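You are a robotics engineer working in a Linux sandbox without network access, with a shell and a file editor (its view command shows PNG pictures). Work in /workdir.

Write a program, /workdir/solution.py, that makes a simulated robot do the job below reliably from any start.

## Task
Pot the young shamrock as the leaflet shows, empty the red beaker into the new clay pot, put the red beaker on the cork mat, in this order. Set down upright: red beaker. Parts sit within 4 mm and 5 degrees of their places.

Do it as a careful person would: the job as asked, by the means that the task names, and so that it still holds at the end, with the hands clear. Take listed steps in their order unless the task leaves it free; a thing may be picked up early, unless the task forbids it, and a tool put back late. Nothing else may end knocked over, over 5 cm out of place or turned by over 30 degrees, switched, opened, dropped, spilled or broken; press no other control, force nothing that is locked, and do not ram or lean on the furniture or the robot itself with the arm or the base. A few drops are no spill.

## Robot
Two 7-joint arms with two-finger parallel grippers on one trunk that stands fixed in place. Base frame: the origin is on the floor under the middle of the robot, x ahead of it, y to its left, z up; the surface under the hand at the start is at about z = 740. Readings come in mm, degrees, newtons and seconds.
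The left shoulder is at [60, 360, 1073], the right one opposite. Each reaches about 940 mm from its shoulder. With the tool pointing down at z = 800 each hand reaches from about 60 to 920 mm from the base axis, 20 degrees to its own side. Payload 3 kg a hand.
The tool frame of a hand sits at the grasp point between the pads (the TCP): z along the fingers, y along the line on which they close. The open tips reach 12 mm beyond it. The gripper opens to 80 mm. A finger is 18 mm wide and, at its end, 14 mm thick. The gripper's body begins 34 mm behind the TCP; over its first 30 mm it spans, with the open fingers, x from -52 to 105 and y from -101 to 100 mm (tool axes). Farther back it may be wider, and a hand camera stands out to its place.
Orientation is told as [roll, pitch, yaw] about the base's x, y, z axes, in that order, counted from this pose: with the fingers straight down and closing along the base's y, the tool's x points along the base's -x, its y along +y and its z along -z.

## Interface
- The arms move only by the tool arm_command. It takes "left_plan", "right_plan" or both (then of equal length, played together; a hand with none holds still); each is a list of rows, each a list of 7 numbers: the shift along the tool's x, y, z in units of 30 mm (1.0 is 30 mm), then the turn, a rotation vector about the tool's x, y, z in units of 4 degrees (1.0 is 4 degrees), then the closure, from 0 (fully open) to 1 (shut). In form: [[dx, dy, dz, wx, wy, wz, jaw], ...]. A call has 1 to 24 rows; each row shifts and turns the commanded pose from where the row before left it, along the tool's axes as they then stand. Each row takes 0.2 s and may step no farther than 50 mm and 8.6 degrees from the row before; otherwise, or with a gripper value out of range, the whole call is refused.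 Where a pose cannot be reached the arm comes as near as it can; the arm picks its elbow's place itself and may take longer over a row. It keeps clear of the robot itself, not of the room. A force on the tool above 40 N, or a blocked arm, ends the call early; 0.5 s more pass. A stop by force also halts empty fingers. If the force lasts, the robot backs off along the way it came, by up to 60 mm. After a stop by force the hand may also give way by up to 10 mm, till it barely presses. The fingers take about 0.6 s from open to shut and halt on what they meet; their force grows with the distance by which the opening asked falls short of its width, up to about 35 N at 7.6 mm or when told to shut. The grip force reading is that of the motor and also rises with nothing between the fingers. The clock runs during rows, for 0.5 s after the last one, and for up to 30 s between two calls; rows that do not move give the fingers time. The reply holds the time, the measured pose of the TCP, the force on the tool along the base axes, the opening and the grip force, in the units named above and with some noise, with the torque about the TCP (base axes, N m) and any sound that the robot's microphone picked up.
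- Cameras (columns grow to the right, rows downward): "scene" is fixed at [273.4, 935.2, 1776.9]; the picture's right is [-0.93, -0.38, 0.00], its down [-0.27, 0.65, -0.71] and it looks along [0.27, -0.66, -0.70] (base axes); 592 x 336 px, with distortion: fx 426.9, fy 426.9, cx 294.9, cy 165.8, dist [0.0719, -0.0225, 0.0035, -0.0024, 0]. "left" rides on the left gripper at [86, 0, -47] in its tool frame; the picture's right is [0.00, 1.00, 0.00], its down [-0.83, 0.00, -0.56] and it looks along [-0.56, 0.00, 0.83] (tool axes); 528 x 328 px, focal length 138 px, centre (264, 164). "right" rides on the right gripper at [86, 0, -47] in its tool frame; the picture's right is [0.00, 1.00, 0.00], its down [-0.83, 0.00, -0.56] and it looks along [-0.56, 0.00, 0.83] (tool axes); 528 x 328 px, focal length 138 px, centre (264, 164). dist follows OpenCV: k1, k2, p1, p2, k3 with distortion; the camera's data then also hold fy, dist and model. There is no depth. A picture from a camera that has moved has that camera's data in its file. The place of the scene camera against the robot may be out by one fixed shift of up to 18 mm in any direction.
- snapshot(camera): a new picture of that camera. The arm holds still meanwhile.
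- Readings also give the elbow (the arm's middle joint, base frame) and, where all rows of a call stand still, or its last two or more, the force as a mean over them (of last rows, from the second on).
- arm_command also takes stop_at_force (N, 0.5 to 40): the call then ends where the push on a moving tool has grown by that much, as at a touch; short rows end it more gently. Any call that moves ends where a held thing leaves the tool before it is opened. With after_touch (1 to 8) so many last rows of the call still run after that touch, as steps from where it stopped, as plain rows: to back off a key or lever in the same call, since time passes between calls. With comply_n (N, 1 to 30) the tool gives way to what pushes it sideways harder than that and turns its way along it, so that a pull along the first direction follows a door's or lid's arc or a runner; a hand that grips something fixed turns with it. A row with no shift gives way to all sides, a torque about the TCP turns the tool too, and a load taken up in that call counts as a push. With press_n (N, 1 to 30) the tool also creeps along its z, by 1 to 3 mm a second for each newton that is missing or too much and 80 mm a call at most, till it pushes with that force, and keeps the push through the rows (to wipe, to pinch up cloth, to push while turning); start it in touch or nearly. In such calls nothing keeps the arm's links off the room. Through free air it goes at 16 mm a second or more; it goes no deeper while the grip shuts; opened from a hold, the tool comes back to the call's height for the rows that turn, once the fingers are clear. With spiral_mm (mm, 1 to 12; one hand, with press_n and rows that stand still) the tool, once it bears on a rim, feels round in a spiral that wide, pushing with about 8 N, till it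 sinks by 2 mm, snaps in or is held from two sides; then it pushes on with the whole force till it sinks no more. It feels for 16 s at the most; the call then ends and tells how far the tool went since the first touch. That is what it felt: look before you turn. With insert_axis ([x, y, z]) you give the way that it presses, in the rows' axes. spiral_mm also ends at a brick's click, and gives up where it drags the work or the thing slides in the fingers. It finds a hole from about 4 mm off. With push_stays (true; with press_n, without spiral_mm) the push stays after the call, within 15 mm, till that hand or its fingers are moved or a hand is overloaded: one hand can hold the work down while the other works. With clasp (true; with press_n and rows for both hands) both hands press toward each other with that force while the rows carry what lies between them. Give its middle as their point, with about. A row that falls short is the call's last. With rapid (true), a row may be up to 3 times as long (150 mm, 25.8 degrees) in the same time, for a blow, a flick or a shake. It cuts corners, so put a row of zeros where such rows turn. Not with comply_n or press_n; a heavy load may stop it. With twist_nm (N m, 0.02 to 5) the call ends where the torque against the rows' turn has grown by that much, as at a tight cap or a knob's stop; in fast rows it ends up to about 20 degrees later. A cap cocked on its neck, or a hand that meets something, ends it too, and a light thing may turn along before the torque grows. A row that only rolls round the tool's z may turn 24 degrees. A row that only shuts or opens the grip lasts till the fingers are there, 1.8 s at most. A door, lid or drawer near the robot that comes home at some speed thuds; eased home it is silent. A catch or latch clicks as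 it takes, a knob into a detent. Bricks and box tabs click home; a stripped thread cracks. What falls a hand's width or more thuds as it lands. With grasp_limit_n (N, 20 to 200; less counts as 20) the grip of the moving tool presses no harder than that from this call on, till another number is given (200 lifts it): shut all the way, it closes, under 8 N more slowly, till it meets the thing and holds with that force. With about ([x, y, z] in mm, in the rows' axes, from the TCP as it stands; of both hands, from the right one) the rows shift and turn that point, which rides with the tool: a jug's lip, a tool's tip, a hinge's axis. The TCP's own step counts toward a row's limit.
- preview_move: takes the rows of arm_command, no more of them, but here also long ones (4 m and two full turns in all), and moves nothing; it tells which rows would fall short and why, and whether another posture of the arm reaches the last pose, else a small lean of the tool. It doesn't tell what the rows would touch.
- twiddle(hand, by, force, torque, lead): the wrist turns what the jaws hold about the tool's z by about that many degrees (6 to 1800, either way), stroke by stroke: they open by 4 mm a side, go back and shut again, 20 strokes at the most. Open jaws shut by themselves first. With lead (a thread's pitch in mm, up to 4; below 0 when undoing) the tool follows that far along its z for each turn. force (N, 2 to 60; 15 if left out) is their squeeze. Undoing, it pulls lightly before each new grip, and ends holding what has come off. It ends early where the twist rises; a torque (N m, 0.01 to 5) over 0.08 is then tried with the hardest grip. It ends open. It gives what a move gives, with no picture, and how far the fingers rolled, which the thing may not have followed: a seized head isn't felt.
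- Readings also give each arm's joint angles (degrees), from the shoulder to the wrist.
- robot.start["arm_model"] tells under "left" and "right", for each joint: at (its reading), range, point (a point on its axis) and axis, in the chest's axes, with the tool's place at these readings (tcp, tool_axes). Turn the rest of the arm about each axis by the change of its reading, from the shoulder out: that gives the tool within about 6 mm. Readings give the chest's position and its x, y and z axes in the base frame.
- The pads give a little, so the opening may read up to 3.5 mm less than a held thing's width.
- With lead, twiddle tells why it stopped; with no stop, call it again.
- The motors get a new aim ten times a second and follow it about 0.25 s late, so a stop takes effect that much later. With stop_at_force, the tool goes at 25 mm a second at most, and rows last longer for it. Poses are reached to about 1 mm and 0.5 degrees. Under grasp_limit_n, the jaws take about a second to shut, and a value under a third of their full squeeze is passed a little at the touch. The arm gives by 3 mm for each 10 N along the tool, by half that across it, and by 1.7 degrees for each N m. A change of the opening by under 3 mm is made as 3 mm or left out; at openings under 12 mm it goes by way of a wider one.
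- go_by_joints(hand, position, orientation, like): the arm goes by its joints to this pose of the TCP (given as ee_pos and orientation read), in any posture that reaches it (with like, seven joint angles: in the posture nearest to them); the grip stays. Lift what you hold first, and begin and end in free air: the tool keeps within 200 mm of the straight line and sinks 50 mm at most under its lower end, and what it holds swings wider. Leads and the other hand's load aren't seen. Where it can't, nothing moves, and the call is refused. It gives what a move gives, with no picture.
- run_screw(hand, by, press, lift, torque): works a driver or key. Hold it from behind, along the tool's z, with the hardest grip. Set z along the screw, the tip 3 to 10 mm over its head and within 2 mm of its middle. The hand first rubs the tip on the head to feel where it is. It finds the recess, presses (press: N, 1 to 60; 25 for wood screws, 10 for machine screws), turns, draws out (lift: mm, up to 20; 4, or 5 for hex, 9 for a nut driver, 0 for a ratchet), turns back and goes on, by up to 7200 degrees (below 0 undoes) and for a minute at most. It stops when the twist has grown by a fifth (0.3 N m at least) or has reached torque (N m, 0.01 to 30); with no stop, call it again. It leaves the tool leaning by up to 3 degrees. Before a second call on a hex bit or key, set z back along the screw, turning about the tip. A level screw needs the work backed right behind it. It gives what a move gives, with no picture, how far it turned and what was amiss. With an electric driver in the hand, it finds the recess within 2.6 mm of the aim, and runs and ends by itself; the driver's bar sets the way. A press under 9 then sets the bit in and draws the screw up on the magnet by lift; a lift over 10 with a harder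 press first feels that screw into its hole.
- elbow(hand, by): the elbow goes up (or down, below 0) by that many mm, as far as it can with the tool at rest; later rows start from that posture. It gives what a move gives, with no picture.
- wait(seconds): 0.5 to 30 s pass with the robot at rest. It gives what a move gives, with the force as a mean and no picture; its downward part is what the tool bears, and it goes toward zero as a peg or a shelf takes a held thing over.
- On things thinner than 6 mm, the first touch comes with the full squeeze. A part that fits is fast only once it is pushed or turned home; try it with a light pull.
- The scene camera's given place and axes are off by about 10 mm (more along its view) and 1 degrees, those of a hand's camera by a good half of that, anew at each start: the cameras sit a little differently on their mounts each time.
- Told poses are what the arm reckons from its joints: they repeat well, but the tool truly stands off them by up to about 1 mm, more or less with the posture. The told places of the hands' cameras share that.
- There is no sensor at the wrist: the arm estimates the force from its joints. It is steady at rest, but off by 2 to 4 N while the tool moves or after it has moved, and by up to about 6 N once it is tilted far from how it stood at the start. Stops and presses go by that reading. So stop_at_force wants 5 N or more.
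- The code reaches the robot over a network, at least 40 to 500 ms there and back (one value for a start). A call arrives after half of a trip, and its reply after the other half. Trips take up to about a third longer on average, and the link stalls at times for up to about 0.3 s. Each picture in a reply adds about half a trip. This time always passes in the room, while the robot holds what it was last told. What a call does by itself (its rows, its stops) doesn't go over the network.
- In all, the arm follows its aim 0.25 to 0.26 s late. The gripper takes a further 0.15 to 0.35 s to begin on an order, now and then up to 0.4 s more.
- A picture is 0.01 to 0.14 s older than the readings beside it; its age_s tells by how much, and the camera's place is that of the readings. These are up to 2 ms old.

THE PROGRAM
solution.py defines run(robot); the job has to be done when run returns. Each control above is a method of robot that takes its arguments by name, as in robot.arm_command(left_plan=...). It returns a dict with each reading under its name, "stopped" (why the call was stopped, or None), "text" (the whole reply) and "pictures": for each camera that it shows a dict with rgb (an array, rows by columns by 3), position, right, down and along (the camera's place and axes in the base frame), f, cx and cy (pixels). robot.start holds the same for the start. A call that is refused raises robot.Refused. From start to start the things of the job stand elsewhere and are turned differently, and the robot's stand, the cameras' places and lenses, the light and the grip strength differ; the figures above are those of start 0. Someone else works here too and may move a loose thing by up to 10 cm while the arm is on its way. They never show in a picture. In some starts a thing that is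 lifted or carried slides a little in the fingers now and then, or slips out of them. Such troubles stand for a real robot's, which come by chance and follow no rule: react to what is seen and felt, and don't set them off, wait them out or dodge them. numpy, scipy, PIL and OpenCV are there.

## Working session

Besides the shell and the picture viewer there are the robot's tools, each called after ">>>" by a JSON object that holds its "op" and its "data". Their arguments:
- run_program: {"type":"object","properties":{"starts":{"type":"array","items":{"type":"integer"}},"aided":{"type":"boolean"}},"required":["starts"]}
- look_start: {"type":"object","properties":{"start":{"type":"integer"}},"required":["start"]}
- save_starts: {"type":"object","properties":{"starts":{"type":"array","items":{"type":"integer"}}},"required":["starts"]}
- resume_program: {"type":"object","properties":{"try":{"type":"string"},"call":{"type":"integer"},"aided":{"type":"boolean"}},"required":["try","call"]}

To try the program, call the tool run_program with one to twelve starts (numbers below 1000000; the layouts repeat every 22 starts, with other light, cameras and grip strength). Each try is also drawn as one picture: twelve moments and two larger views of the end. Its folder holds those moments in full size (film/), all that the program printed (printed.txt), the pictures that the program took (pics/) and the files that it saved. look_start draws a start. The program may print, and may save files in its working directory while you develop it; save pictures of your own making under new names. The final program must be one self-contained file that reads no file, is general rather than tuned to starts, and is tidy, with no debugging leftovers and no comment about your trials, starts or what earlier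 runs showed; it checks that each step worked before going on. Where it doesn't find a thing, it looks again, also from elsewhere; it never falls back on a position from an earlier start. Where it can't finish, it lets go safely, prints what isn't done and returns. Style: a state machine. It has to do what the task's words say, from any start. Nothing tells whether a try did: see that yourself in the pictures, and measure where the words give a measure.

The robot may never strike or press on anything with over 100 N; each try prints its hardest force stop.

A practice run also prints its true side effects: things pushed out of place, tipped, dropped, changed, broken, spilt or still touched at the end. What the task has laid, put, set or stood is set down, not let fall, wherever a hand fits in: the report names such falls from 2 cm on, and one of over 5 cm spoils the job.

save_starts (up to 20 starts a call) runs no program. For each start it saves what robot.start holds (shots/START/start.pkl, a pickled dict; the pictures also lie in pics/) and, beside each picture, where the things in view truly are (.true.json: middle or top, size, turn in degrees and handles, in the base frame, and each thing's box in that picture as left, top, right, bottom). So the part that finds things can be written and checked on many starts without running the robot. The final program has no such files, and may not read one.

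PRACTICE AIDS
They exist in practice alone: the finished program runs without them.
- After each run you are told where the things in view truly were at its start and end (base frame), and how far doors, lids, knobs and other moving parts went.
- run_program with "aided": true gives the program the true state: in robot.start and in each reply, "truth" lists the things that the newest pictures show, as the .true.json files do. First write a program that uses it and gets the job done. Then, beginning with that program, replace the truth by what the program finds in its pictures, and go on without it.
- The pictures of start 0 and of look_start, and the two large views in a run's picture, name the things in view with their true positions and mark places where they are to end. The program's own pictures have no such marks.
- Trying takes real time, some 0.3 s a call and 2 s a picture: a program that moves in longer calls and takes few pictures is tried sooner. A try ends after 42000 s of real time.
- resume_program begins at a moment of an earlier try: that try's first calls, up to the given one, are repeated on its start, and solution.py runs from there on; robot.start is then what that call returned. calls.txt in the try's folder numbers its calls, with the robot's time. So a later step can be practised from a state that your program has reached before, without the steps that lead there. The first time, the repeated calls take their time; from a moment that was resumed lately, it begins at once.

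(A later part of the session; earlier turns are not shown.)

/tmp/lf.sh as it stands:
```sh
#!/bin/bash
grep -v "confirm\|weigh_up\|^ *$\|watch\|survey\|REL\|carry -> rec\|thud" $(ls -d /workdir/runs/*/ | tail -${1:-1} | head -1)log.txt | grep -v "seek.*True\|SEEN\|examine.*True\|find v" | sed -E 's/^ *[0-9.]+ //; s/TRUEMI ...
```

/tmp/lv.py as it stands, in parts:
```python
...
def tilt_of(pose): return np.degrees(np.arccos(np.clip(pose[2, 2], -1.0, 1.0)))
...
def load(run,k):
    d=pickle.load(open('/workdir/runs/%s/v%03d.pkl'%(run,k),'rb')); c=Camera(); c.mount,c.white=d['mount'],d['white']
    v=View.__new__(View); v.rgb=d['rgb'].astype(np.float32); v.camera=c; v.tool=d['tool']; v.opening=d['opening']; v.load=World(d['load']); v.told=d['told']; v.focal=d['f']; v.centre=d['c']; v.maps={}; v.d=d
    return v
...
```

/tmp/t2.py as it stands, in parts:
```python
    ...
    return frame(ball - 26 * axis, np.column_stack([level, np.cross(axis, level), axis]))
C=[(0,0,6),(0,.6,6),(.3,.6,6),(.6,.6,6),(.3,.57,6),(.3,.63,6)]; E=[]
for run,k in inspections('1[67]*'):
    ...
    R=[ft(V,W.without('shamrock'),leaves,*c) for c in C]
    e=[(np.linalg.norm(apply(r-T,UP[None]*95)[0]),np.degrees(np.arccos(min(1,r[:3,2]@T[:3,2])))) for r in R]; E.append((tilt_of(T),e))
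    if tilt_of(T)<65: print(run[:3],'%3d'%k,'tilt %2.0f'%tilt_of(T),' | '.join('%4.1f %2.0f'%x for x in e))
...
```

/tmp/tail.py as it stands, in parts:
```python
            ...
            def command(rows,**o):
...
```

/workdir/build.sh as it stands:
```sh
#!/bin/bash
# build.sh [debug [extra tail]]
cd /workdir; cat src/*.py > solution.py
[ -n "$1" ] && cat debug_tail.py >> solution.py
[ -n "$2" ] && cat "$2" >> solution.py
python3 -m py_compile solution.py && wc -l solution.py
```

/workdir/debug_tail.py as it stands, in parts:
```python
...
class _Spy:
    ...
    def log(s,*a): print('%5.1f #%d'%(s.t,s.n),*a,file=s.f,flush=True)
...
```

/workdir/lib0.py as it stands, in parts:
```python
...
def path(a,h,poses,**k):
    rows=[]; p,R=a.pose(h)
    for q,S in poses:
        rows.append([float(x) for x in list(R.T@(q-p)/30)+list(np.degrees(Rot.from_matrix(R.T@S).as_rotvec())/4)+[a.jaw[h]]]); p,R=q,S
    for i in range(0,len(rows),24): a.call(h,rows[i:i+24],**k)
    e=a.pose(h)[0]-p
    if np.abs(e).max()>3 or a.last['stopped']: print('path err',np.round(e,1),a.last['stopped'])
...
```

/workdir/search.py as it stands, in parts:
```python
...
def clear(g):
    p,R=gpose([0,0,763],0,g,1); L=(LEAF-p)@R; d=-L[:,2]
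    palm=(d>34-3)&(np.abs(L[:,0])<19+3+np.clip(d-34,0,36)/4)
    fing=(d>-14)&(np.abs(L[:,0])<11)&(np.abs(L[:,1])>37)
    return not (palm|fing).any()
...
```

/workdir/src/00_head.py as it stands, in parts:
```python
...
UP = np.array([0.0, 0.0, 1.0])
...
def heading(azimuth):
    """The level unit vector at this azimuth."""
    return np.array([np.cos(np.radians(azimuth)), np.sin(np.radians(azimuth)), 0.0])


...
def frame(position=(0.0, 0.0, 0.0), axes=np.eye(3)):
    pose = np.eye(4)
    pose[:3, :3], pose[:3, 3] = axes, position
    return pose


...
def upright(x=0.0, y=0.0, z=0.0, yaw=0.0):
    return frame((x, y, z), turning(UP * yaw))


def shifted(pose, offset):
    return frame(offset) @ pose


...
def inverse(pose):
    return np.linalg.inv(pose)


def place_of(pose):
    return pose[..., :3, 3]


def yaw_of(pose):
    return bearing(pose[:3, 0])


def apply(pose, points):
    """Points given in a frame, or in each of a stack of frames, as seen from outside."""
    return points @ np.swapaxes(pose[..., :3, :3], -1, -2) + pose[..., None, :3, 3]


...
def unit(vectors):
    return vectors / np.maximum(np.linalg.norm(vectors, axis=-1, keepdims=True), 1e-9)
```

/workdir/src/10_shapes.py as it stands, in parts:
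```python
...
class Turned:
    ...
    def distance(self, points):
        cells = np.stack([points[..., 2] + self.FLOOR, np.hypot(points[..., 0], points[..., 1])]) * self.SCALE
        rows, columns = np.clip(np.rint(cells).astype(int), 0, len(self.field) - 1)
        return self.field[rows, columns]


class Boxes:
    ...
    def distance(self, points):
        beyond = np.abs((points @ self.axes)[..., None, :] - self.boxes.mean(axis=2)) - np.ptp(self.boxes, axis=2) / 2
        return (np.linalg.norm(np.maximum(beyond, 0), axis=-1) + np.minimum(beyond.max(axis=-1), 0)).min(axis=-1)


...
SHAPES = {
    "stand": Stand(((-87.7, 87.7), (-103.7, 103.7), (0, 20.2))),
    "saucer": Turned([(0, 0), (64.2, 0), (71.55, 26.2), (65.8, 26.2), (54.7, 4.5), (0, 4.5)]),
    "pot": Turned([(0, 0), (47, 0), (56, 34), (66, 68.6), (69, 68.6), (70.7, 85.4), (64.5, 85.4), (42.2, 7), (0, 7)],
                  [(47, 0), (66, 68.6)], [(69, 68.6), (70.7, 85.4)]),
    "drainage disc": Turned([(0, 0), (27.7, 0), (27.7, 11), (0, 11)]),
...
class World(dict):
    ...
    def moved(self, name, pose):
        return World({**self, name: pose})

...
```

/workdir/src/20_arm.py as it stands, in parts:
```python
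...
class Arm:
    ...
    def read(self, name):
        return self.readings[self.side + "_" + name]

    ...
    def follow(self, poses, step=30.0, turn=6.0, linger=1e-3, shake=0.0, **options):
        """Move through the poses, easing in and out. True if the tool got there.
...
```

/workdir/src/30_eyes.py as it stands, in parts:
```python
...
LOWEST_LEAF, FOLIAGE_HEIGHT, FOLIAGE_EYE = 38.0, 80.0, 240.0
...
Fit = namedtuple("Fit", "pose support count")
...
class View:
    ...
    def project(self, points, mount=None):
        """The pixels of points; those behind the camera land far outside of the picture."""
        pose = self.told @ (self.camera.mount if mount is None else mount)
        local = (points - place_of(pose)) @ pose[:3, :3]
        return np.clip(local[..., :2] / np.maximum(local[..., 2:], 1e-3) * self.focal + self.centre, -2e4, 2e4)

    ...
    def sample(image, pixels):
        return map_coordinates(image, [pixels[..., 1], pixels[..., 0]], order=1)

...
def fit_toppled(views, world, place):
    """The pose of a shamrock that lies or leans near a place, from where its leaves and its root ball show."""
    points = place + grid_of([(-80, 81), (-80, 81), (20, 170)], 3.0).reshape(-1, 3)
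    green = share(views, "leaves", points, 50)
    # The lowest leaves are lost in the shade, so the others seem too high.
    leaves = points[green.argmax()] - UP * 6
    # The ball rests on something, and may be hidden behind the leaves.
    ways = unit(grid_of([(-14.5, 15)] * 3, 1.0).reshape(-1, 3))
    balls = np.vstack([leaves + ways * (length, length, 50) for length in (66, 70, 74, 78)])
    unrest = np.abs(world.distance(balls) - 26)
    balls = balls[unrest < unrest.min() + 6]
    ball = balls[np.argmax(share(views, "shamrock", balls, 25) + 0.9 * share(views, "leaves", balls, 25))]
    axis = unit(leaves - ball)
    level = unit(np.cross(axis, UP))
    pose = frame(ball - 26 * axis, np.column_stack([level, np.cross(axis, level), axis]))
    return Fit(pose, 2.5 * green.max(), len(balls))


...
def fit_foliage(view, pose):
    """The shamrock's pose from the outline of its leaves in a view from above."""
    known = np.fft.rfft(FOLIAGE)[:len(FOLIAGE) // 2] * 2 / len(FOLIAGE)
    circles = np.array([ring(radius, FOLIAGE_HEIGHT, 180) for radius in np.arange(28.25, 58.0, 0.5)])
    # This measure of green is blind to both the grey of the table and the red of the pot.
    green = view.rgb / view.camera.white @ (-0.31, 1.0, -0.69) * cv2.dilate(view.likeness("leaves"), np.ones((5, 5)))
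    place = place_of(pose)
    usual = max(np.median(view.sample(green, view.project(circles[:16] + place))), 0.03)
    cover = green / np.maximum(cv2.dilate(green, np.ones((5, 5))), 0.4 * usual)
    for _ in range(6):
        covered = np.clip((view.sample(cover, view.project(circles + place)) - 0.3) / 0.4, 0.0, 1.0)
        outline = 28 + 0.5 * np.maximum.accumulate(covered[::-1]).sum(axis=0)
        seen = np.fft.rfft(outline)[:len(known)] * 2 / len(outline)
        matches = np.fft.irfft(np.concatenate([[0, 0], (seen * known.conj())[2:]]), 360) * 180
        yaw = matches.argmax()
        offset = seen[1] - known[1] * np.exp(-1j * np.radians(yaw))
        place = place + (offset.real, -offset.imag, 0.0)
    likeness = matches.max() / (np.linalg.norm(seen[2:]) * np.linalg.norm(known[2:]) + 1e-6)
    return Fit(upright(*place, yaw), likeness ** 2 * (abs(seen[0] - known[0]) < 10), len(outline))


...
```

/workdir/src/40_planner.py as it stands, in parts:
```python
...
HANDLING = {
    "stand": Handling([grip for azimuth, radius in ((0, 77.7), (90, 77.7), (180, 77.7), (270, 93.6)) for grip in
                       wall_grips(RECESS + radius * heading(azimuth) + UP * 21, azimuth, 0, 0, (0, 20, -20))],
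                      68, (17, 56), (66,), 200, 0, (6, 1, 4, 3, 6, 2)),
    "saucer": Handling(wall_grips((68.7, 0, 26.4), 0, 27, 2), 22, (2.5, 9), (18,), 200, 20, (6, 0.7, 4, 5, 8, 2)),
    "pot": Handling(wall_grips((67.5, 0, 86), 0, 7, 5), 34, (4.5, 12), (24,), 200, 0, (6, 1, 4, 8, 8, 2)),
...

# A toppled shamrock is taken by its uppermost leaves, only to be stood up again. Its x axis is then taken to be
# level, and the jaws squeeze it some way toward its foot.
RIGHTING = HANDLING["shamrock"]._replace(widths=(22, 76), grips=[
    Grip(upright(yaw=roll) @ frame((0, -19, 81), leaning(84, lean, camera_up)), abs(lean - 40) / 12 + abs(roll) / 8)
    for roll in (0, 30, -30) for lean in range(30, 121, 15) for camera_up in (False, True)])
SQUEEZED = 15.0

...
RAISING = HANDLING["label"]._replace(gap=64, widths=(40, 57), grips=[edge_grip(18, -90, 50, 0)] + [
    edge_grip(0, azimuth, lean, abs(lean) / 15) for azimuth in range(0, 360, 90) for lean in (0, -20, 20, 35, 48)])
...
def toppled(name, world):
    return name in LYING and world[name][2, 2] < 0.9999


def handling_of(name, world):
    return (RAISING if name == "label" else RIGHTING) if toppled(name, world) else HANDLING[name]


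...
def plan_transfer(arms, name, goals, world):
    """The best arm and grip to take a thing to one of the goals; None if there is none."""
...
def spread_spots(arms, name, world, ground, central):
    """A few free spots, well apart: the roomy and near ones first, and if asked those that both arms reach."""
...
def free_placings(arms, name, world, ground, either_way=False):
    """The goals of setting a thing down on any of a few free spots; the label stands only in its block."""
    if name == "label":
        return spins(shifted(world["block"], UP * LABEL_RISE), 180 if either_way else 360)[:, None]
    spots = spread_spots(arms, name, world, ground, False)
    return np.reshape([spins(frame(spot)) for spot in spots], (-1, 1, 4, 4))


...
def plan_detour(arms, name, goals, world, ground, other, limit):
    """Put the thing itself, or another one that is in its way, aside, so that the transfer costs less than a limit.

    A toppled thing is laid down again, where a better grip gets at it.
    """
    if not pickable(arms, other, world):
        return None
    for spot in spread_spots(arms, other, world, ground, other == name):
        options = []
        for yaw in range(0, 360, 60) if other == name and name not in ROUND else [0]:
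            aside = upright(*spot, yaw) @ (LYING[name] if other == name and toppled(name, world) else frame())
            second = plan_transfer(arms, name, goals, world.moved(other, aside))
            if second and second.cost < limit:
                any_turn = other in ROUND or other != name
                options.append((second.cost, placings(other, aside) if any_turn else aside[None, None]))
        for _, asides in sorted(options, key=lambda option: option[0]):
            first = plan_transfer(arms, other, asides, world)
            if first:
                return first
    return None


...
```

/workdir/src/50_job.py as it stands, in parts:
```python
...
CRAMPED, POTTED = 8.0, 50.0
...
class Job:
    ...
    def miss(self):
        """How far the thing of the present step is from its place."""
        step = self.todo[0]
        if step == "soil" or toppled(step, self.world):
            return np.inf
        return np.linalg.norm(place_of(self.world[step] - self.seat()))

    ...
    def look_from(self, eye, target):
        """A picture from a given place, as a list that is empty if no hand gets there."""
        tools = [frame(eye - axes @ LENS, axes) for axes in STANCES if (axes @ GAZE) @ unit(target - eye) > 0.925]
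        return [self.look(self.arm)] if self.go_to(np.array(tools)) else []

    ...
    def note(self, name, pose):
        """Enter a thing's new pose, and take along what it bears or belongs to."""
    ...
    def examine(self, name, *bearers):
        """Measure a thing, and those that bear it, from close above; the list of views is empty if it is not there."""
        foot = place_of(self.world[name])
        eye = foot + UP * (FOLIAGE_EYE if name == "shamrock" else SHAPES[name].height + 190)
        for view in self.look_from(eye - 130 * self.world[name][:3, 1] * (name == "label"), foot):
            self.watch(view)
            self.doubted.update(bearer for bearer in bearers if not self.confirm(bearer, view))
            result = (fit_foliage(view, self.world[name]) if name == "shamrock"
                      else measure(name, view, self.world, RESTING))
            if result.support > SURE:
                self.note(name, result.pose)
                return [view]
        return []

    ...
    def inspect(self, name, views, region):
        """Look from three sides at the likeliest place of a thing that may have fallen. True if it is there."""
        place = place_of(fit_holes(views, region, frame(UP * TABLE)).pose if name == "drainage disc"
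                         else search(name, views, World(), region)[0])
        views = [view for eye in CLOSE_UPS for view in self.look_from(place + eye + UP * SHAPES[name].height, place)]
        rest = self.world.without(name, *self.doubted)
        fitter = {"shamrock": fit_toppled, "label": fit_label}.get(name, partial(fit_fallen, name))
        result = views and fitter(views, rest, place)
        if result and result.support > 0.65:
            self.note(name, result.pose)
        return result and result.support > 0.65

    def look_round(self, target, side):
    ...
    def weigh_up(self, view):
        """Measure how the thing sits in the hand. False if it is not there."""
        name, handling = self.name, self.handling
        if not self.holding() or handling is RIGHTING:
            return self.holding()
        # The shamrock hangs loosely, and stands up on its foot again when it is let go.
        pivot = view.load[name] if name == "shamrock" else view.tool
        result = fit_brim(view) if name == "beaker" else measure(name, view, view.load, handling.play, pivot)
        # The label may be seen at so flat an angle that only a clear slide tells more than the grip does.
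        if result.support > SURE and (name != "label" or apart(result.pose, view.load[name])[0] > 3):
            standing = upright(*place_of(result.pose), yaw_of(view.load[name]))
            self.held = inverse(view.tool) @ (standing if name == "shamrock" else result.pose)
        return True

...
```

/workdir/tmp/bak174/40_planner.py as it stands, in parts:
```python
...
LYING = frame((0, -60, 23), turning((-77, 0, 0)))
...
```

```bash
cd /workdir; python3 - <<'E'
s=open('/tmp/t2.py').read()
s=s.replace("C=[(0,0,6),(0,.6,6),(.3,.6,6),(.6,.6,6),(.3,.57,6),(.3,.63,6)]","C=[(0,.6,6),(0,.6,3),(0,.62,3),(0,.62,4),(0,.64,3)]")
s=s.replace("e=[(np.linalg.norm(apply(r-T,UP[None]*95)[0]),","e=[(np.linalg.norm(apply(r-T,UP[None]*95)[0]) if tilt_of(T)>65 else apply(r-T,UP[None]*95)[0]@T[:3,2],")
open('/tmp/t3.py','w').write(s)
E
python3 /tmp/t3.py
```

```text
167  10 tilt  0 -1.5 22 | -3.9 22 | -2.5 21 | -2.5 21 | -4.2 23
167  21 tilt 64 -1.3  4 | -2.4  2 | -2.9  3 | -0.7  7 | -3.4  4
167  24 tilt 64 -1.3  4 | -2.4  2 | -3.1  3 | -0.7  7 | -3.6  4
167  37 tilt 64  0.3  6 |  2.1  9 |  0.1  7 | -0.3  7 | -0.9  7
168  18 tilt 62  1.7  7 |  4.3 13 |  2.4 11 |  1.4  9 |  0.7 10
168  37 tilt 53  3.2  5 |  3.2  5 |  2.3  6 |  2.3  6 |  0.4  5
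168  81 tilt 64  1.8  1 |  1.8  1 |  1.2  1 |  1.2  1 |  0.8  2
170  73 tilt 16  4.7  6 |  4.3  2 |  3.0  2 |  3.2  4 |  1.8  2
170  86 tilt 16  1.5  2 |  1.5  2 |  0.2  2 |  0.2  2 | -1.6  3
172  20 tilt  1  1.9 10 | -0.5 10 |  1.0  5 |  0.5  9 | -0.9  9
172  30 tilt  1  7.5 10 |  6.6 15 |  5.4 14 |  5.7 13 |  2.5 10
178  54 tilt  9  6.9  4 |  6.9  4 |  5.6  5 |  5.6  5 |  4.3  5
178  63 tilt 15 11.8  4 | 11.8  4 | 10.6  4 | 10.6  4 |  9.4  4
178  74 tilt 22  4.9 11 |  3.3 16 |  2.2 15 |  3.0 12 |  1.2 14
178  83 tilt 24  3.7  8 |  5.3  6 |  4.3  6 |  3.9 10 |  2.8  8
178  92 tilt 26  0.4  8 | -0.8 11 | -1.7 10 | -1.4  9 | -4.3 18
178 102 tilt 26  0.8  5 | -0.1  6 | -2.9 15 | -1.2  6 | -5.4 17
178 111 tilt 25  3.4  3 |  2.4  7 |  1.2  5 |  1.7  2 |  0.1  4
178 120 tilt 21  3.0  9 |  2.2 11 |  1.2 10 |  1.7  8 |  0.1  9
178 129 tilt 24  1.3  4 |  0.6  3 | -3.0 16 | -0.8  8 | -5.8 20
178 138 tilt 25  1.5  5 |  0.8  5 | -1.6 10 | -0.0  1 | -5.2 21
178 147 tilt 24  4.3  1 |  3.5  3 |  2.4  2 |  2.5  4 |  1.0  3
178 156 tilt 23  4.2  7 |  3.5  6 |  2.4  5 |  2.8  4 |  1.2  5
178 166 tilt 25  6.3  3 |  5.6  3 |  4.5  2 |  4.9  1 |  3.4  2
23 [[7.2, 5.4], [7.2, 5.4], [7.2, 5.4], [7.1, 5.4], [7.1, 5.6]] [[13.7, 13.5], [13.6, 14.0], [13.6, 11.8], [13.6, 11.9], [13.6, 12.3]]
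```

```bash
cd /workdir; python3 - <<'E'
s=open('/tmp/t3.py').read()
s=s.replace("C=[(0,.6,6),(0,.6,3),(0,.62,3),(0,.62,4),(0,.64,3)]","C=[(0,.62,4),(1,.62,4),(1,.62,6),(2,.62,4),(2,.62,6),(2,.62,3)]")
s=s.replace("+lam*unit(leaves-balls)[:,2]","")
s=s.replace("unrest = np.abs(world.distance(balls) - 26)","unrest = [np.abs(world.distance(balls) - 26),np.maximum(np.abs(world.distance(balls) - 26),np.abs(world.distance(balls-13*UP) - 13)),np.abs(world.distance(balls-13*UP) - 13)][lam]")
s=s.replace("for length in (66, 70, 74, 78)","for length in (66, 70, 74, 78)")
open('/tmp/t4.py','w').write(s)
E
python3 /tmp/t4.py
```

```text
167  10 tilt  0 -2.5 21 | -3.2 23 | -2.5 21 | -2.5 21 | -2.5 21 | -2.5 21
167  21 tilt 64 -0.7  7 | -0.7  7 | -1.8  5 | -0.7  7 | -1.8  5 | -0.6  7
167  24 tilt 64 -0.7  7 | -0.7  7 | -1.8  5 | -0.7  7 | -1.8  5 | -0.6  7
167  37 tilt 64 -0.3  7 | -0.3  7 | -0.3  7 | -0.3  7 | -0.3  7 |  0.1  7
168  18 tilt 62  1.4  9 |  1.4  9 |  0.7  8 |  1.4  9 |  0.7  8 |  2.4 11
168  37 tilt 53  2.3  6 |  2.3  6 |  2.3  6 |  1.7  5 |  2.3  6 |  1.7  5
168  81 tilt 64  1.2  1 |  1.2  1 |  1.2  1 |  1.2  1 |  1.2  1 |  1.2  1
170  73 tilt 16  3.2  4 |  3.2  4 |  3.4  6 |  3.4  7 |  3.4  7 |  3.4  6
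170  86 tilt 16  0.2  2 |  0.2  2 |  0.2  2 |  0.2  2 |  0.2  2 |  0.2  2
172  20 tilt  1  0.5  9 |  0.5  9 |  2.9  9 |  0.5  9 |  2.9  9 |  1.0  5
172  30 tilt  1  5.7 13 |  1.5  9 |  3.9  9 |  1.3 10 |  3.9  9 | -1.0  9
178  54 tilt  9  5.6  5 |  0.7  4 |  3.3  4 |  0.7  4 |  3.0  5 |  0.7  4
178  63 tilt 15 10.6  4 |  3.3  5 | 10.5 10 | 10.9  9 | 10.5 10 |  3.1  4
178  74 tilt 22  3.0 12 |  3.5  9 |  3.8 10 |  5.5  9 |  5.5  9 |  5.4  9
178  83 tilt 24  3.9 10 |  3.9 10 |  4.9  6 |  6.1 11 |  6.2 12 |  6.0 11
178  92 tilt 26 -1.4  9 | -1.4  9 | -0.6  8 |  1.1  9 |  1.1  9 |  1.0  6
178 102 tilt 26 -1.2  6 | -1.2  6 | -0.7  5 |  0.5 11 |  0.5 11 |  0.5 11
178 111 tilt 25  1.7  2 |  1.7  2 |  2.3  3 |  3.1  8 |  3.1  8 |  3.1  8
178 120 tilt 21  1.7  8 |  1.7  8 |  1.9  9 |  3.3  8 |  3.3  8 |  3.3  8
178 129 tilt 24 -0.8  8 | -0.8  8 |  0.1  4 |  0.7 11 |  0.7 11 |  0.7 11
178 138 tilt 25 -0.0  1 | -0.0  1 |  0.3  5 |  1.2  8 |  1.2  8 |  1.2  8
178 147 tilt 24  2.5  4 |  2.5  4 |  3.1  1 |  3.7  6 |  3.7  6 |  3.7  6
178 156 tilt 23  2.8  4 |  2.8  4 |  3.2  2 |  4.0  8 |  4.0  8 |  4.0  8
178 166 tilt 25  4.9  1 |  4.9  1 |  5.6  5 |  5.7  6 |  5.7  6 |  5.7  6
23 [[7.1, 5.4], [7.1, 5.5], [7.1, 5.5], [7.1, 5.5], [7.1, 5.5], [7.3, 5.5]] [[13.6, 11.9], [13.6, 11.9], [13.7, 13.6], [13.6, 11.9], [13.7, 13.6], [13.6, 13.8]]
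```

```bash
cd /workdir; python3 - <<'E'
import sys; sys.path.insert(0,'/workdir'); from ed import *
f='src/30_eyes.py'
sub(f,'''    balls = np.vstack([leaves + ways * (length, length, 50) for length in (66, 70, 74, 78)])
    unrest = np.abs(world.distance(balls) - 26)
    balls = balls[unrest < unrest.min() + 6]
''','''    balls = np.vstack([leaves + ways * (1, 1, 0.62) * length for length in (66, 70, 74, 78)])
    unrest = np.max([np.abs(world.distance(balls - UP * depth) + depth - 26) for depth in (0, 13)], axis=0)
    balls = balls[unrest < unrest.min() + 4]
''')
sub(f,'''in a view from above."""''','''in a view along its axis."""''')
sub(f,'''    place = place_of(pose)
    usual = max(np.median(view.sample(green, view.project(circles[:16] + place))), 0.03)
''','''    usual = max(np.median(view.sample(green, view.project(apply(pose, circles[:16])))), 0.03)
''')
sub(f,"view.project(circles + place)","view.project(apply(pose, circles))")
sub(f,"        place = place + (offset.real, -offset.imag, 0.0)\n","        pose = pose @ frame((offset.real, -offset.imag, 0.0))\n")
sub(f,"Fit(upright(*place, yaw), likeness","Fit(pose @ upright(yaw=yaw), likeness")
f='src/40_planner.py'
sub(f,'''    return (RAISING if name == "label" else RIGHTING) if toppled(name, world) else HANDLING[name]
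''','''    if name == "shamrock" and world[name][2, 2] < STEEP:
        return RIGHTING
    return RAISING if name == "label" and toppled(name, world) else HANDLING[name]
''')
sub(f,'''# A toppled shamrock is taken by its uppermost leaves, only to be stood up again. Its x axis is then taken to be
# level, and the jaws squeeze it some way toward its foot.
''','''# A shamrock whose axis is less than steep is taken by its uppermost leaves, only to be stood up again. Its x axis is
# then taken to be level, and the jaws squeeze it some way toward its foot.
''')
sub(f,"SQUEEZED = 15.0","STEEP, SQUEEZED = 0.75, 15.0")
sub(f,'''    for spot in spread_spots(arms, other, world, ground, other == name):
        options = []
''','''    rest = frame() if handling_of(other, world) is HANDLING[other] else LYING[other]
    for spot in spread_spots(arms, other, world, ground, other == name):
        options = []
''')
sub(f,"(LYING[name] if other == name and toppled(name, world) else frame())","rest")
f='src/50_job.py'
sub(f,'''        foot = place_of(self.world[name])
        eye = foot + UP * (FOLIAGE_EYE if name == "shamrock" else SHAPES[name].height + 190)
        for view in self.look_from(eye - 130 * self.world[name][:3, 1] * (name == "label"), foot):
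''','''        pose = self.world[name]
        eye = (0, -130 * (name == "label"), FOLIAGE_EYE if name == "shamrock" else SHAPES[name].height + 190)
        for view in self.look_from(place_of(pose @ frame(eye)), place_of(pose)):
''')
sub(f,'''        if result and result.support > 0.65:
            self.note(name, result.pose)
        return result and result.support > 0.65
''','''        if not result or result.support <= 0.65:
            return False
        self.note(name, result.pose)
        # A shamrock that only leans is taken by a tuft, so its turn has to be known as well.
        return name != "shamrock" or handling_of(name, self.world) is RIGHTING or self.examine(name)
''')
sub(f,'''            standing = upright(*place_of(result.pose), yaw_of(view.load[name]))
            self.held = inverse(view.tool) @ (standing if name == "shamrock" else result.pose)
''','''            unturned = frame(place_of(result.pose), view.load[name][:3, :3])
            self.held = inverse(view.tool) @ (unturned if name == "shamrock" else result.pose)
''')
E
grep -n "examine(" src/50_job.py
cat > /tmp/x_p.py <<'E'
import random as _rd
TUFT=dict(fir=17,sec=91,thi=165,fou=235,fif=306); K='shamrock'
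def true_pose(L):
    U=[t for t in L if 'tuft' in t['name']]; c=[t for t in L if t['name']=='young shamrock']
    if len(U)<2: return None
    A=[heading(TUFT[t['name'][:3]]+90) for t in U]; R=Rotation.align_vectors([t['axis'] for t in U],A)[0].as_matrix()
    foot=np.array(c[0]['centre'])-R@UP*23 if c else np.mean([t['pivot']-R@(8.5*heading(TUFT[t['name'][:3]])+UP*48) for t in U],axis=0)
    return frame(foot,R)
def HOOK(job,S):
    rng=_rd.Random(SEED+int(job.world['stand'][0,3])); sd=job.set_down
    def set_down():
        arm=job.arm
        if job.name!=K or job.asides is not None or _time.time()-T0_>LIMIT: return sd()
        g=job.delivery.goal[0]; h=rng.uniform(*HIGH); r=rng.uniform(*OFF); az=rng.uniform(0,360)
        arm.follow([shifted(g,UP*h+r*heading(az))@inverse(job.held)],step=6)
        w=1-(arm.opening+14)/80; arm.command([[0.]*6+[w]]*5); arm.slipped=True; job.tries.clear(); job.alarms.clear()
        S.wait(seconds=1.5); S.log('SLIP h%.0f r%.0f'%(h,r),S.miss(K)); return job.recover
    set_down.__name__='set_down'; job.set_down=set_down
    ex=job.examine
    def examine(name,*b):
        r=ex(name,*b); T=true_pose(S.raw)
        if name==K and T is not None and toppled(K,job.world):
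            D=inverse(T)@job.world[K]; S.log('LEAN',bool(r),'top',np.round(apply(D,UP[None]*104)[0]-UP*104,1),'axis %.0f yaw %.0f tilt %.0f'%(tilt_of(D),yaw_of(D),tilt_of(T)))
        return r
    job.examine=examine
    jd=job.judge
    def judge():
        if QUICK and job.jolted and POTTED<job.miss()<np.inf and all(max(abs(float(x)) for x in S.miss(k).split('(')[1].split(')')[0].split(','))<5 for k in ('pot','coir disc')): job.jolted=False
        return jd()
    job.judge=judge
    ch=job.choose
    def choose():
        if job.todo[0]=='label' and _time.time()-T0_>LIMIT: job.todo=[]; return None
        if job.todo[0]=='label':
            job.todo.insert(0,K); g=free_placings(job.arms,K,job.world.moved(K,HOME),job.ground); job.transfer=plan_transfer(job.arms,K,g,job.world)
            job.arm,job.name,job.asides,job.handling=job.transfer.arm,K,g,HANDLING[K]; return job.approach
        return ch()
    choose.__name__='choose'; job.choose=choose; HOME=job.world.get(K)
AFTER=False; T0_=_time.time()
E
cat > /tmp/xp.sh <<'E'
#!/bin/bash
cd /workdir; L=$(grep -n -m1 "== shamrock" runs/$1/log.txt); n=${L%%:*}; V=$(head -$n runs/$1/log.txt | grep -o " v[0-9]* " | tail -1 | tr -dc 0-9); echo "$L"
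(python3 mkresume.py $1 $V shamrock; echo "SEED=1;LIMIT=500;HIGH=(25,70);OFF=(10,24);QUICK=1;$2"; cat /tmp/x_p.py) > /tmp/tail.py; ./build.sh debug /tmp/tail.py
E
chmod +x /tmp/xp.sh; /tmp/xp.sh 156_start1051 'SEED=1'
```

```text
83:        if not self.examine("shamrock"):
92:            if not (stacked and self.examine(name, "stand") or self.seek(name)):
287:        views = self.examine(self.name, *bearers)
311:        if not (self.examine("shamrock", "stand")
450:    def examine(self, name, *bearers):
469:            standing = self.find(name, views, region, base) and self.examine(name)
503:        return name != "shamrock" or handling_of(name, self.world) is RIGHTING or self.examine(name)
58:232.3 #118 choose == shamrock: shamrock right grip2 cost5  (0s cpu)
2129 solution.py
```

```bash
cd /workdir; python3 - <<'E'
import sys; sys.path.insert(0,'/workdir'); from ed import *
f='src/50_job.py'
sub(f,'''        pose = self.world[name]
        eye = (0, -130 * (name == "label"), FOLIAGE_EYE if name == "shamrock" else SHAPES[name].height + 190)
        for view in self.look_from(place_of(pose @ frame(eye)), place_of(pose)):
''','''        _, across, axis, foot = self.world[name][:3].T
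        eye = foot + (axis * FOLIAGE_EYE if name == "shamrock" else UP * (SHAPES[name].height + 190))
        for view in self.look_from(eye - 130 * across * (name == "label"), foot):
''')
f='src/40_planner.py'
sub(f,"rest = frame() if handling_of(other, world) is HANDLING[other] else LYING[other]","rest = LYING[name] if other == name and handling_of(name, world) is not HANDLING[name] else frame()")
E
/tmp/xp.sh 156_start1051 'SEED=1'
```

```text
58:232.3 #118 choose == shamrock: shamrock right grip2 cost5  (0s cpu)
2129 solution.py
```

>>> {"op": "resume_program", "data": {"try": "156_start1051", "call": 118, "aided": true}}

```text
start 1051: the program ran to its end; ended at 1192 s after 549 calls; force stops 0; side effects: none; picture: runs/180_start1051/film.png
truly, at the start (base frame, mm): wooden pot stand middle [769.0, -23.0, 750.0], turned -91.0 degrees; yellow name label middle [627.0, -185.0, 769.0], turned -111.0 degrees; glazed saucer middle [648.0, 228.0, 753.0], turned -1.0 degrees; new clay pot middle [867.0, 312.0, 783.0], turned 82.0 degrees; drainage disc middle [642.0, 467.0, 746.0], turned -122.0 degrees; coir disc middle [774.0, 154.0, 747.0], turned -65.0 degrees; young shamrock middle [823.0, -156.0, 763.0], turned -2.0 degrees; red beaker middle [572.0, -20.0, 810.0], turned -14.0 degrees; cork mat top [729.0, -318.0, 745.0], turned 124.0 degrees; third young leaf tuft middle [799.0, -148.0, 838.0], turned to 0.0 degrees (shut -45.0, open 60.0); fourth young leaf tuft middle [807.0, -177.0, 836.0], turned to 0.0 degrees (shut -45.0, open 60.0); second young leaf tuft middle [824.0, -128.0, 834.0], turned to 0.0 degrees (shut -45.0, open 60.0); fifth young leaf tuft middle [838.0, -179.0, 834.0], turned to 0.0 degrees (shut -45.0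, open 60.0); first young leaf tuft middle [852.0, -149.0, 830.0], turned to 0.0 degrees (shut -45.0, open 60.0); little label block middle [627.0, -185.0, 750.0], turned -111.0 degrees; cork mat middle [729.0, -318.0, 743.0], turned 124.0 degrees
truly, at the end (base frame, mm): wooden pot stand middle [769.0, -23.0, 750.0], turned -91.0 degrees; yellow name label middle [627.0, -186.0, 769.0], turned -111.0 degrees; glazed saucer middle [784.0, -22.0, 759.0], turned -33.0 degrees; new clay pot middle [784.0, -22.0, 795.0], turned 63.0 degrees; young shamrock middle [784.0, -23.0, 807.0], turned 84.0 degrees; red beaker middle [572.0, -20.0, 810.0], turned -14.0 degrees; cork mat top [729.0, -318.0, 745.0], turned 124.0 degrees
truly, parts that move: third young leaf tuft turns from -45 (shut) to 60 (open) degrees: 0 at the start, -2.4 to 0.5 on the way, -0.2 at the end; fourth young leaf tuft turns from -45 (shut) to 60 (open) degrees: 0 at the start, -12.6 to 0.4 on the way, -0.1 at the end; second young leaf tuft turns from -45 (shut) to 60 (open) degrees: 0 at the start, -21.6 to 1.1 on the way, -0.6 at the end; fifth young leaf tuft turns from -45 (shut) to 60 (open) degrees: 0 at the start, -30.7 to 0.1 on the way, -0.5 at the end; first young leaf tuft turns from -45 (shut) to 60 (open) degrees: 0 at the start, -8.2 to 0.3 on the way, -0.7 at the end
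```

```bash
cd /workdir; /tmp/lf.sh | head -110
```

```text
#0 choose == S: S right grip2 cost5  
#12 grasp open 34.4 -> carry
#17    MOVED coir disc [784.0, -22.0, 777.0] [ 3. -2.  0.] yaw 0.0 tilt 0
#18 SLIP h29 r16 (10.4,17.2) z784 tilt0
#44 LEAN True top [-2.3 -3.2  2.2] axis 4 yaw 2 tilt 0
#44 inspect v12 INSPECT S True s2.06/4961 e(5.3,2.3,2.7 y143 t4/0) 
#44 choose == S: S right grip102 cost5 ASIDE [740. 200. 740.] 
#61 grasp open 34.9 -> carry
#68 set_down -> check goal z740 (-219.4,-167.9) z740 tilt0 
#73 choose == S: S left grip0 cost3  
#87 grasp open 37.5 -> carry
#92    MOVED drainage disc [784.0, -21.0, 765.0] [ 2. -2.  0.] yaw 0.0 tilt 0
#92    MOVED coir disc [787.0, -24.0, 777.0] [ 6. -4.  0.] yaw 0.0 tilt 0
#93 SLIP h68 r23 (10.2,-24.8) z776 tilt17
#105 examine v29 S False 0.51 e(-14.4,-3.1,0.4 y141 t0/17) 
#116 LEAN True top [-1.1 -2.3 -1.1] axis 4 yaw 2 tilt 17
#116 inspect v33 INSPECT S True s2.12/4354 e(-6.4,3.7,-2.4 y9 t14/17) 
#116 choose == S: S left grip100 cost4 ASIDE [740. 200. 740.] 
#128    MOVED coir disc [793.0, -28.0, 777.0] [ 5. -1.  0.] yaw -2.0 tilt 0
#130    MOVED drainage disc [786.0, -23.0, 765.0] [4. 0. 0.] yaw -1.0 tilt 0 snapshot
#130 grasp open 37.0 -> carry
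#139 set_down -> check goal z740 (-221.5,-48.9) z740 tilt0 
#148 choose == coir disc: pot left grip1 cost4 ASIDE [680. 420. 748.] 
#159    MOVED coir disc [798.0, -29.0, 777.0] [-6. -2.  0.] yaw -5.0 tilt 0
#161    MOVED drainage disc [790.0, -23.0, 765.0] [-4.  0. 23.] yaw -3.0 tilt 1 snapshot
#161 grasp open 6.3 -> carry
#162    MOVED drainage disc [786.0, -23.0, 788.0] [-49. 215. 116.] yaw 339.0 tilt 0
#162    MOVED coir disc [793.0, -30.0, 800.0] [-51. 214. 117.] yaw -21.0 tilt 0
#163    MOVED drainage disc [737.0, 192.0, 904.0] [ -52.  225. -128.] yaw -23.0 tilt 1
#163    MOVED coir disc [742.0, 184.0, 917.0] [ -56.  223. -128.] yaw -22.0 tilt 1
#166    MOVED drainage disc [685.0, 415.0, 778.0] [12. 57. -1.] yaw 9.0 tilt 40
#166    MOVED coir disc [686.0, 406.0, 790.0] [ 9. 56. -6.] yaw 14.0 tilt 40
#167    MOVED drainage disc [697.0, 472.0, 777.0] [-4. -6. -7.] yaw 18.0 tilt 179
#167    MOVED coir disc [695.0, 462.0, 784.0] [-21. -54. -36.] yaw 167.0 tilt 178
#168    MOVED drainage disc [693.0, 466.0, 770.0] [-13. -30. -24.] yaw 3.0 tilt 180
#168    MOVED coir disc [674.0, 408.0, 748.0] [ -8. -25.  -2.] yaw 1.0 tilt 180
#170 dump DUMPED -> carry [([680.0, 436.0, 746.0], 180), ([666.0, 383.0, 746.0], 180), ([680., 420., 748.])] 
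#176 set_down -> check goal z752 (-1.3,-0.0) z752 tilt0 
#191 inspect v56 INSPECT drainage disc True s0.90/233 e(-1.2,0.5,-0.5 t0/180) 
#201 inspect v61 INSPECT coir disc True s0.98/225 e(-1.1,-0.2,0.0 t0/180) 
#201 choose == drainage disc: drainage disc left grip5 cost9  
#211 grasp open 54.4 -> carry
#218 set_down -> check goal z791 (-2.2,-3.0) z759 tilt180 
#223 choose == coir disc: coir disc left grip5 cost9  
#236 grasp open 54.1 -> carry
#243 set_down -> check goal z789 (-0.3,-0.0) z771 tilt180 
#248 choose == S: S left grip0 cost3  
#260 grasp open 34.4 -> carry
#265    MOVED drainage disc [782.0, -21.0, 765.0] [ 2. -3.  0.] yaw 1.0 tilt 180
#265    MOVED coir disc [785.0, -23.0, 777.0] [  6. -11.   1.] yaw 5.0 tilt 179
#266 SLIP h50 r20 (-9.7,25.8) z777 tilt13
#278 examine v82 S False 0.52 e(9.0,7.6,-0.5 y-2 t0/13) 
#290 inspect v85 INSPECT S True s2.09/2070 e(56.7,-40.4,44.8 y-65 t81/13) 
#290 choose == S: S left grip103 cost5 ASIDE [740. 200. 740.] 
#297    STOP the force on the tool changed by as much as was asked; the c
#297 approach -> recover 
#307 examine v90 S False 0.00 e(0.5,2.4,64.4 y-2 t0/10) 
#308 travel FAILED 
#329 LEAN True top [ 1.5 -1.9  3.2] axis 4 yaw 2 tilt 10
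#329 inspect v94 INSPECT S True s2.03/3110 e(2.4,1.1,2.7 y-150 t14/10) 
#329 choose == S: S left grip101 cost4 ASIDE [740. 200. 740.] 
#341    MOVED coir disc [790.0, -33.0, 777.0] [ 0. -3.  0.] yaw -1.0 tilt 179
#343 grasp open 34.2 -> carry
#349    STOP the force on the tool changed by as much as was asked; the c
#352 set_down -> check goal z740 (-219.4,-49.8) z740 tilt0 
#356 choose == pot: pot right grip0 cost2  
#371 grasp open 5.8 -> carry
#372    MOVED drainage disc [784.0, -28.0, 788.0] [-3. -1. 33.] yaw 1.0 tilt 180
#372    MOVED coir disc [790.0, -38.0, 801.0] [-3. -1. 33.] yaw 1.0 tilt 180
#377 set_down -> check goal z752 (-0.3,-1.0) z752 tilt0 
#381 choose == coir disc: pot left grip1 cost4 ASIDE [680. 420. 748.] 
#396 grasp open 5.8 -> carry
#397    MOVED drainage disc [780.0, -26.0, 786.0] [-51. 218. 119.] yaw -22.0 tilt 180
#397    MOVED coir disc [786.0, -36.0, 799.0] [-56. 217. 118.] yaw -22.0 tilt 180
#398    MOVED drainage disc [729.0, 192.0, 905.0] [ -54.  227. -127.] yaw -22.0 tilt 179
#398    MOVED coir disc [730.0, 181.0, 917.0] [ -58.  227. -127.] yaw -22.0 tilt 179
#401    MOVED drainage disc [675.0, 419.0, 778.0] [16. 53. -2.] yaw -1.0 tilt 140
#401    MOVED coir disc [672.0, 408.0, 790.0] [17. 54. -6.] yaw -4.0 tilt 140
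#402    MOVED drainage disc [691.0, 472.0, 776.0] [13. 50. 18.] yaw -249.0 tilt 85
#402    MOVED coir disc [689.0, 462.0, 784.0] [15. 43.  8.] yaw -2.0 tilt 85
#403    MOVED drainage disc [704.0, 522.0, 794.0] [  -2. -110.  -48.] yaw 30.0 tilt 0
#403    MOVED coir disc [704.0, 505.0, 792.0] [-30. -44. -45.] yaw -45.0 tilt 0
#405 dump DUMPED -> carry [([702.0, 412.0, 746.0], 0), ([674.0, 461.0, 747.0], 0), ([680., 420., 748.])] 
#411 set_down -> check goal z752 (-1.3,-1.0) z752 tilt0 
#426 inspect v122 INSPECT drainage disc True s0.90/233 e(-0.9,-0.1,-0.5) 
#436 inspect v127 INSPECT coir disc True s0.98/228 e(-0.3,-0.6,-1.0) 
#436 choose == drainage disc: drainage disc left grip5 cost9  
#446 grasp open 53.9 -> carry
#455 set_down -> check goal z791 (-2.2,-2.0) z759 tilt0 
#460 choose == coir disc: coir disc left grip5 cost9  
#473 grasp open 53.5 -> carry
#480    MOVED coir disc [784.0, -22.0, 795.0] [  3.   0. -18.] yaw 0.0 tilt 0
#482 set_down -> check goal z789 (-1.3,2.0) z771 tilt0 
#487 choose == coir disc: label right grip7 cost8  
#502 grasp open 55.2 -> carry
#507    MOVED coir disc [787.0, -22.0, 777.0] [-3.  0.  0.] yaw 0.0 tilt 0
#509 NUDGE coir disc (-1.3,2.0) z771 tilt0 > TRUEMISS (-1.3,-1.0) z771 tilt0 way 3.4 az 266 divert TRUEMISS (-1.3,-1.0) 
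#514 DABS 1 [ 0.1 -0.2] tilt 0
#517 set_down -> check goal z747 (165.5,-51.6) z747 tilt0 
#521 choose == S: S left grip0 cost3  
#535 grasp open 37.0 -> carry
#542 set_down -> check goal z784 (-0.3,-1.0) z784 tilt0 
#549 END todo [] [] sauc (-1.3,-1.0) z746 tilt0 pot (-1.3,-1.0) z752 tilt0 drai (-2.2,-2.0) z759 tilt0 coir (-1.3,-1.0) 
```

```bash
cd /workdir; mkdir -p tmp/bak180; cp src/*.py tmp/bak180/; sed -i "s/if QUICK and job.jolted and POTTED<job.miss()<np.inf and all(max(abs(float(x)) for x in S.miss(k).split('(')\[1\].split(')')\[0\].split(','))<5/if QUICK and job.jolted and POTTED<job.miss()<np.inf and all(max(abs(float(x)) for x in S.miss(k).split('(')[1].split(')')[0].split(','))<QUICK/" /tmp/x_p.py; grep -c "<QUICK" /tmp/x_p.py; for r in 1028 1049 1050 382; do grep -m1 "== shamrock" runs/156_start$r/log.txt; done; /tmp/xp.sh 156_start1044 'SEED=2;QUICK=9;LIMIT=650'
```

```text
1
439.4 #193 choose == shamrock: shamrock left grip1 cost5  (0s cpu)
393.7 #189 choose == shamrock: shamrock right grip0 cost4  (0s cpu)
437.6 #199 choose == shamrock: shamrock left grip1 cost5  (0s cpu)
279.1 #142 choose == shamrock: shamrock right grip0 cost3  (0s cpu)
98:425.7 #193 choose == shamrock: shamrock right grip0 cost3  (0s cpu)
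2129 solution.py
```

>>> {"op": "resume_program", "data": {"try": "156_start1044", "call": 193, "aided": true}}

```text
start 1044: the program ran to its end; ended at 1359 s after 503 calls; force stops 0; side effects: none; picture: runs/181_start1044/film.png
truly, at the start (base frame, mm): wooden pot stand middle [811.0, -81.0, 750.0], turned -161.0 degrees; yellow name label middle [648.0, -86.0, 769.0], turned -95.0 degrees; glazed saucer middle [614.0, 257.0, 753.0], turned -95.0 degrees; new clay pot middle [815.0, 276.0, 783.0], turned 168.0 degrees; drainage disc middle [599.0, 392.0, 746.0], turned 75.0 degrees; coir disc middle [842.0, 442.0, 747.0], turned 24.0 degrees; young shamrock middle [781.0, -320.0, 763.0], turned 138.0 degrees; red beaker middle [557.0, -79.0, 810.0], turned -76.0 degrees; cork mat top [616.0, -222.0, 745.0], turned -95.0 degrees; cork mat middle [616.0, -222.0, 743.0], turned -95.0 degrees; first young leaf tuft middle [755.0, -307.0, 830.0], turned to 0.0 degrees (shut -45.0, open 60.0); little label block middle [648.0, -86.0, 750.0], turned -95.0 degrees; second young leaf tuft middle [763.0, -341.0, 834.0], turned to 0.0 degrees (shut -45.0, open 60.0); fifth young leaf tuft middle [785.0, -293.0, 834.0], turned to 0.0 degrees (shut -45.0, open 60.0)
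truly, at the end (base frame, mm): wooden pot stand middle [811.0, -81.0, 750.0], turned -161.0 degrees; yellow name label middle [649.0, -87.0, 769.0], turned -95.0 degrees; glazed saucer middle [818.0, -97.0, 759.0], turned -153.0 degrees; new clay pot middle [818.0, -97.0, 795.0], turned 56.0 degrees; coir disc middle [817.0, -95.0, 777.0], turned -114.0 degrees; young shamrock middle [816.0, -96.0, 807.0], turned 137.0 degrees; red beaker middle [557.0, -79.0, 810.0], turned -76.0 degrees; cork mat top [616.0, -222.0, 745.0], turned -95.0 degrees
truly, parts that move: first young leaf tuft turns from -45 (shut) to 60 (open) degrees: 0 at the start, -2.6 to 6.8 on the way, -0.7 at the end; second young leaf tuft turns from -45 (shut) to 60 (open) degrees: 0 at the start, -19.1 to 0 on the way, -0.6 at the end; fifth young leaf tuft turns from -45 (shut) to 60 (open) degrees: 0 at the start, -39.7 to 0 on the way, -0.5 at the end; fourth young leaf tuft turns from -45 (shut) to 60 (open) degrees: 0 at the start, -1 to 0.4 on the way, 0.1 at the end; third young leaf tuft turns from -45 (shut) to 60 (open) degrees: 0 at the start, -0.4 to 0.4 on the way, 0.1 at the end
```

```bash
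cd /workdir; /tmp/lf.sh | grep -v "MOVED \(coir\|drai\)" | head -90
```

```text
#0 choose == S: S right grip0 cost3  
#15 grasp open 35.5 -> carry
#21 SLIP h65 r10 (16.3,-2.6) z784 tilt0
#33 choose == S: S right grip0 cost3 ASIDE [720. 140. 740.] 
#45 grasp open 35.0 -> carry
#54 set_down -> check goal z740 (51.9,-203.1) z740 tilt0 
#59 choose == S: S right grip0 cost3  
#71 grasp open 34.8 -> carry
#77 SLIP h52 r15 (9.1,-26.5) z779 tilt13
#97 LEAN True top [-3.1  0.4  0.7] axis 5 yaw 2 tilt 13
#97 inspect v30 INSPECT S True s2.12/2315 e(-5.6,2.6,-0.2 y-87 t8/13) 
#97 choose == S: S right grip100 cost3 ASIDE [720. 140. 740.] 
#112 grasp open 34.8 -> carry
#119 set_down -> check goal z740 (49.7,-200.2) z740 tilt0 
#124 choose == S: S right grip0 cost3  
#136 grasp open 35.2 -> carry
#144 SLIP h26 r17 (-8.2,15.4) z784 tilt0
#153 choose == S: S right grip0 cost3 ASIDE [ 760. -320.  740.] 
#166 grasp open 33.8 -> carry
#173 set_down -> check goal z740 (51.3,-205.0) z740 tilt0 
#178 choose == S: S right grip0 cost3  
#190 grasp open 29.5 -> carry
#196 SLIP h65 r16 (-25.1,0.1) z784 tilt0
#219 LEAN True top [-0.   3.6  2.1] axis 6 yaw 2 tilt 0
#219 inspect v67 INSPECT S True s2.16/4299 e(4.1,5.0,2.7 y5 t6/0) 
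#219 choose == S: S right grip100 cost3 ASIDE [720. 140. 740.] 
#234 grasp open 28.2 -> carry
#240    STOP the force on the tool changed by as much as was asked; the 
#241 set_down -> carry goal z740 (11.3,-253.6) z759 tilt8 
#245    STOP the force on the tool changed by as much as was asked; the 
#246 set_down -> carry goal z740 (12.2,-253.9) z759 tilt8 
#250    STOP the force on the tool changed by as much as was asked; the 
#251 set_down -> carry goal z740 (12.2,-253.9) z759 tilt9 
#255    STOP the force on the tool changed by as much as was asked; the 
#256 set_down -> carry goal z740 (11.3,-253.6) z760 tilt8 
#261 set_down -> carry goal z740 (11.6,-252.7) z754 tilt8 
#265    STOP the force on the tool changed by as much as was asked; the 
#266 set_down -> carry goal z740 (12.5,-253.0) z758 tilt9 
#270    STOP the force on the tool changed by as much as was asked; the 
#271    MOVED S [724.0, 141.0, 766.0] [-4. -1. -2.] yaw -7.0 tilt 2
#273 set_down -> check goal z740 (13.8,-255.5) z740 tilt0 
#282 choose == coir disc: pot left grip0 cost6 ASIDE [740. 380. 748.] 
#297 grasp open 6.8 -> carry
#306 dump DUMPED -> carry [([742.0, 399.0, 746.0], 180), ([754.0, 340.0, 746.0], 180), ([740., 380., 748.])] 
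#313 set_down -> check goal z752 (-1.4,1.4) z752 tilt0 
#328 inspect v95 INSPECT drainage disc True s0.81/230 e(-0.7,-0.5,-0.5 t0/180) 
#338 inspect v100 INSPECT coir disc True s0.97/223 e(-0.5,0.0,0.0 t0/180) 
#338 choose == drainage disc: drainage disc left grip1 cost6 ASIDE [560. 160. 740.] (20s cpu)
#348 grasp open 54.2 -> carry
#352    STOP the force on the tool changed by as much as was asked; the c
#355 set_down -> check goal z740 (158.2,-324.3) z740 tilt180 
#357 choose == drainage disc: drainage disc right grip5 cost7  
#372 grasp open 54.2 -> carry
#379 set_down -> check goal z795 (3.3,-0.2) z759 tilt180 
#384 choose == drainage disc: label right grip8 cost13  
#397 grasp open 55.0 -> carry
#407 NUDGE drainage disc (3.3,-0.2) z759 tilt180 > TRUEMISS (-0.5,1.1) z759 tilt180 way 4.2 az 157 divert TRUEMISS (-1.4
#413 DABS 1 [0.3 0.1] tilt 0
#416 set_down -> check goal z747 (155.1,40.4) z747 tilt0 
#423 choose == coir disc: coir disc left grip1 cost5 ASIDE [560. 160. 740.] (16s cpu)
#435 grasp open 54.5 -> carry
#439    STOP the force on the tool changed by as much as was asked; the c
#442 set_down -> check goal z740 (158.5,-326.5) z740 tilt180 
#447 choose == coir disc: coir disc right grip5 cost7  
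#462 grasp open 54.2 -> carry
#469 set_down -> check goal z793 (-1.1,-0.8) z771 tilt180 
#474 choose == S: S right grip0 cost3  
#489 grasp open 35.8 -> carry
#496 set_down -> check goal z784 (0.2,-0.2) z784 tilt0 
#503 END todo [] [] sauc (-1.4,1.4) z746 tilt0 pot (-1.4,1.4) z752 tilt0 drai (-0.5,1.1) z759 tilt180 coir (-1.1,-0.8) z
```

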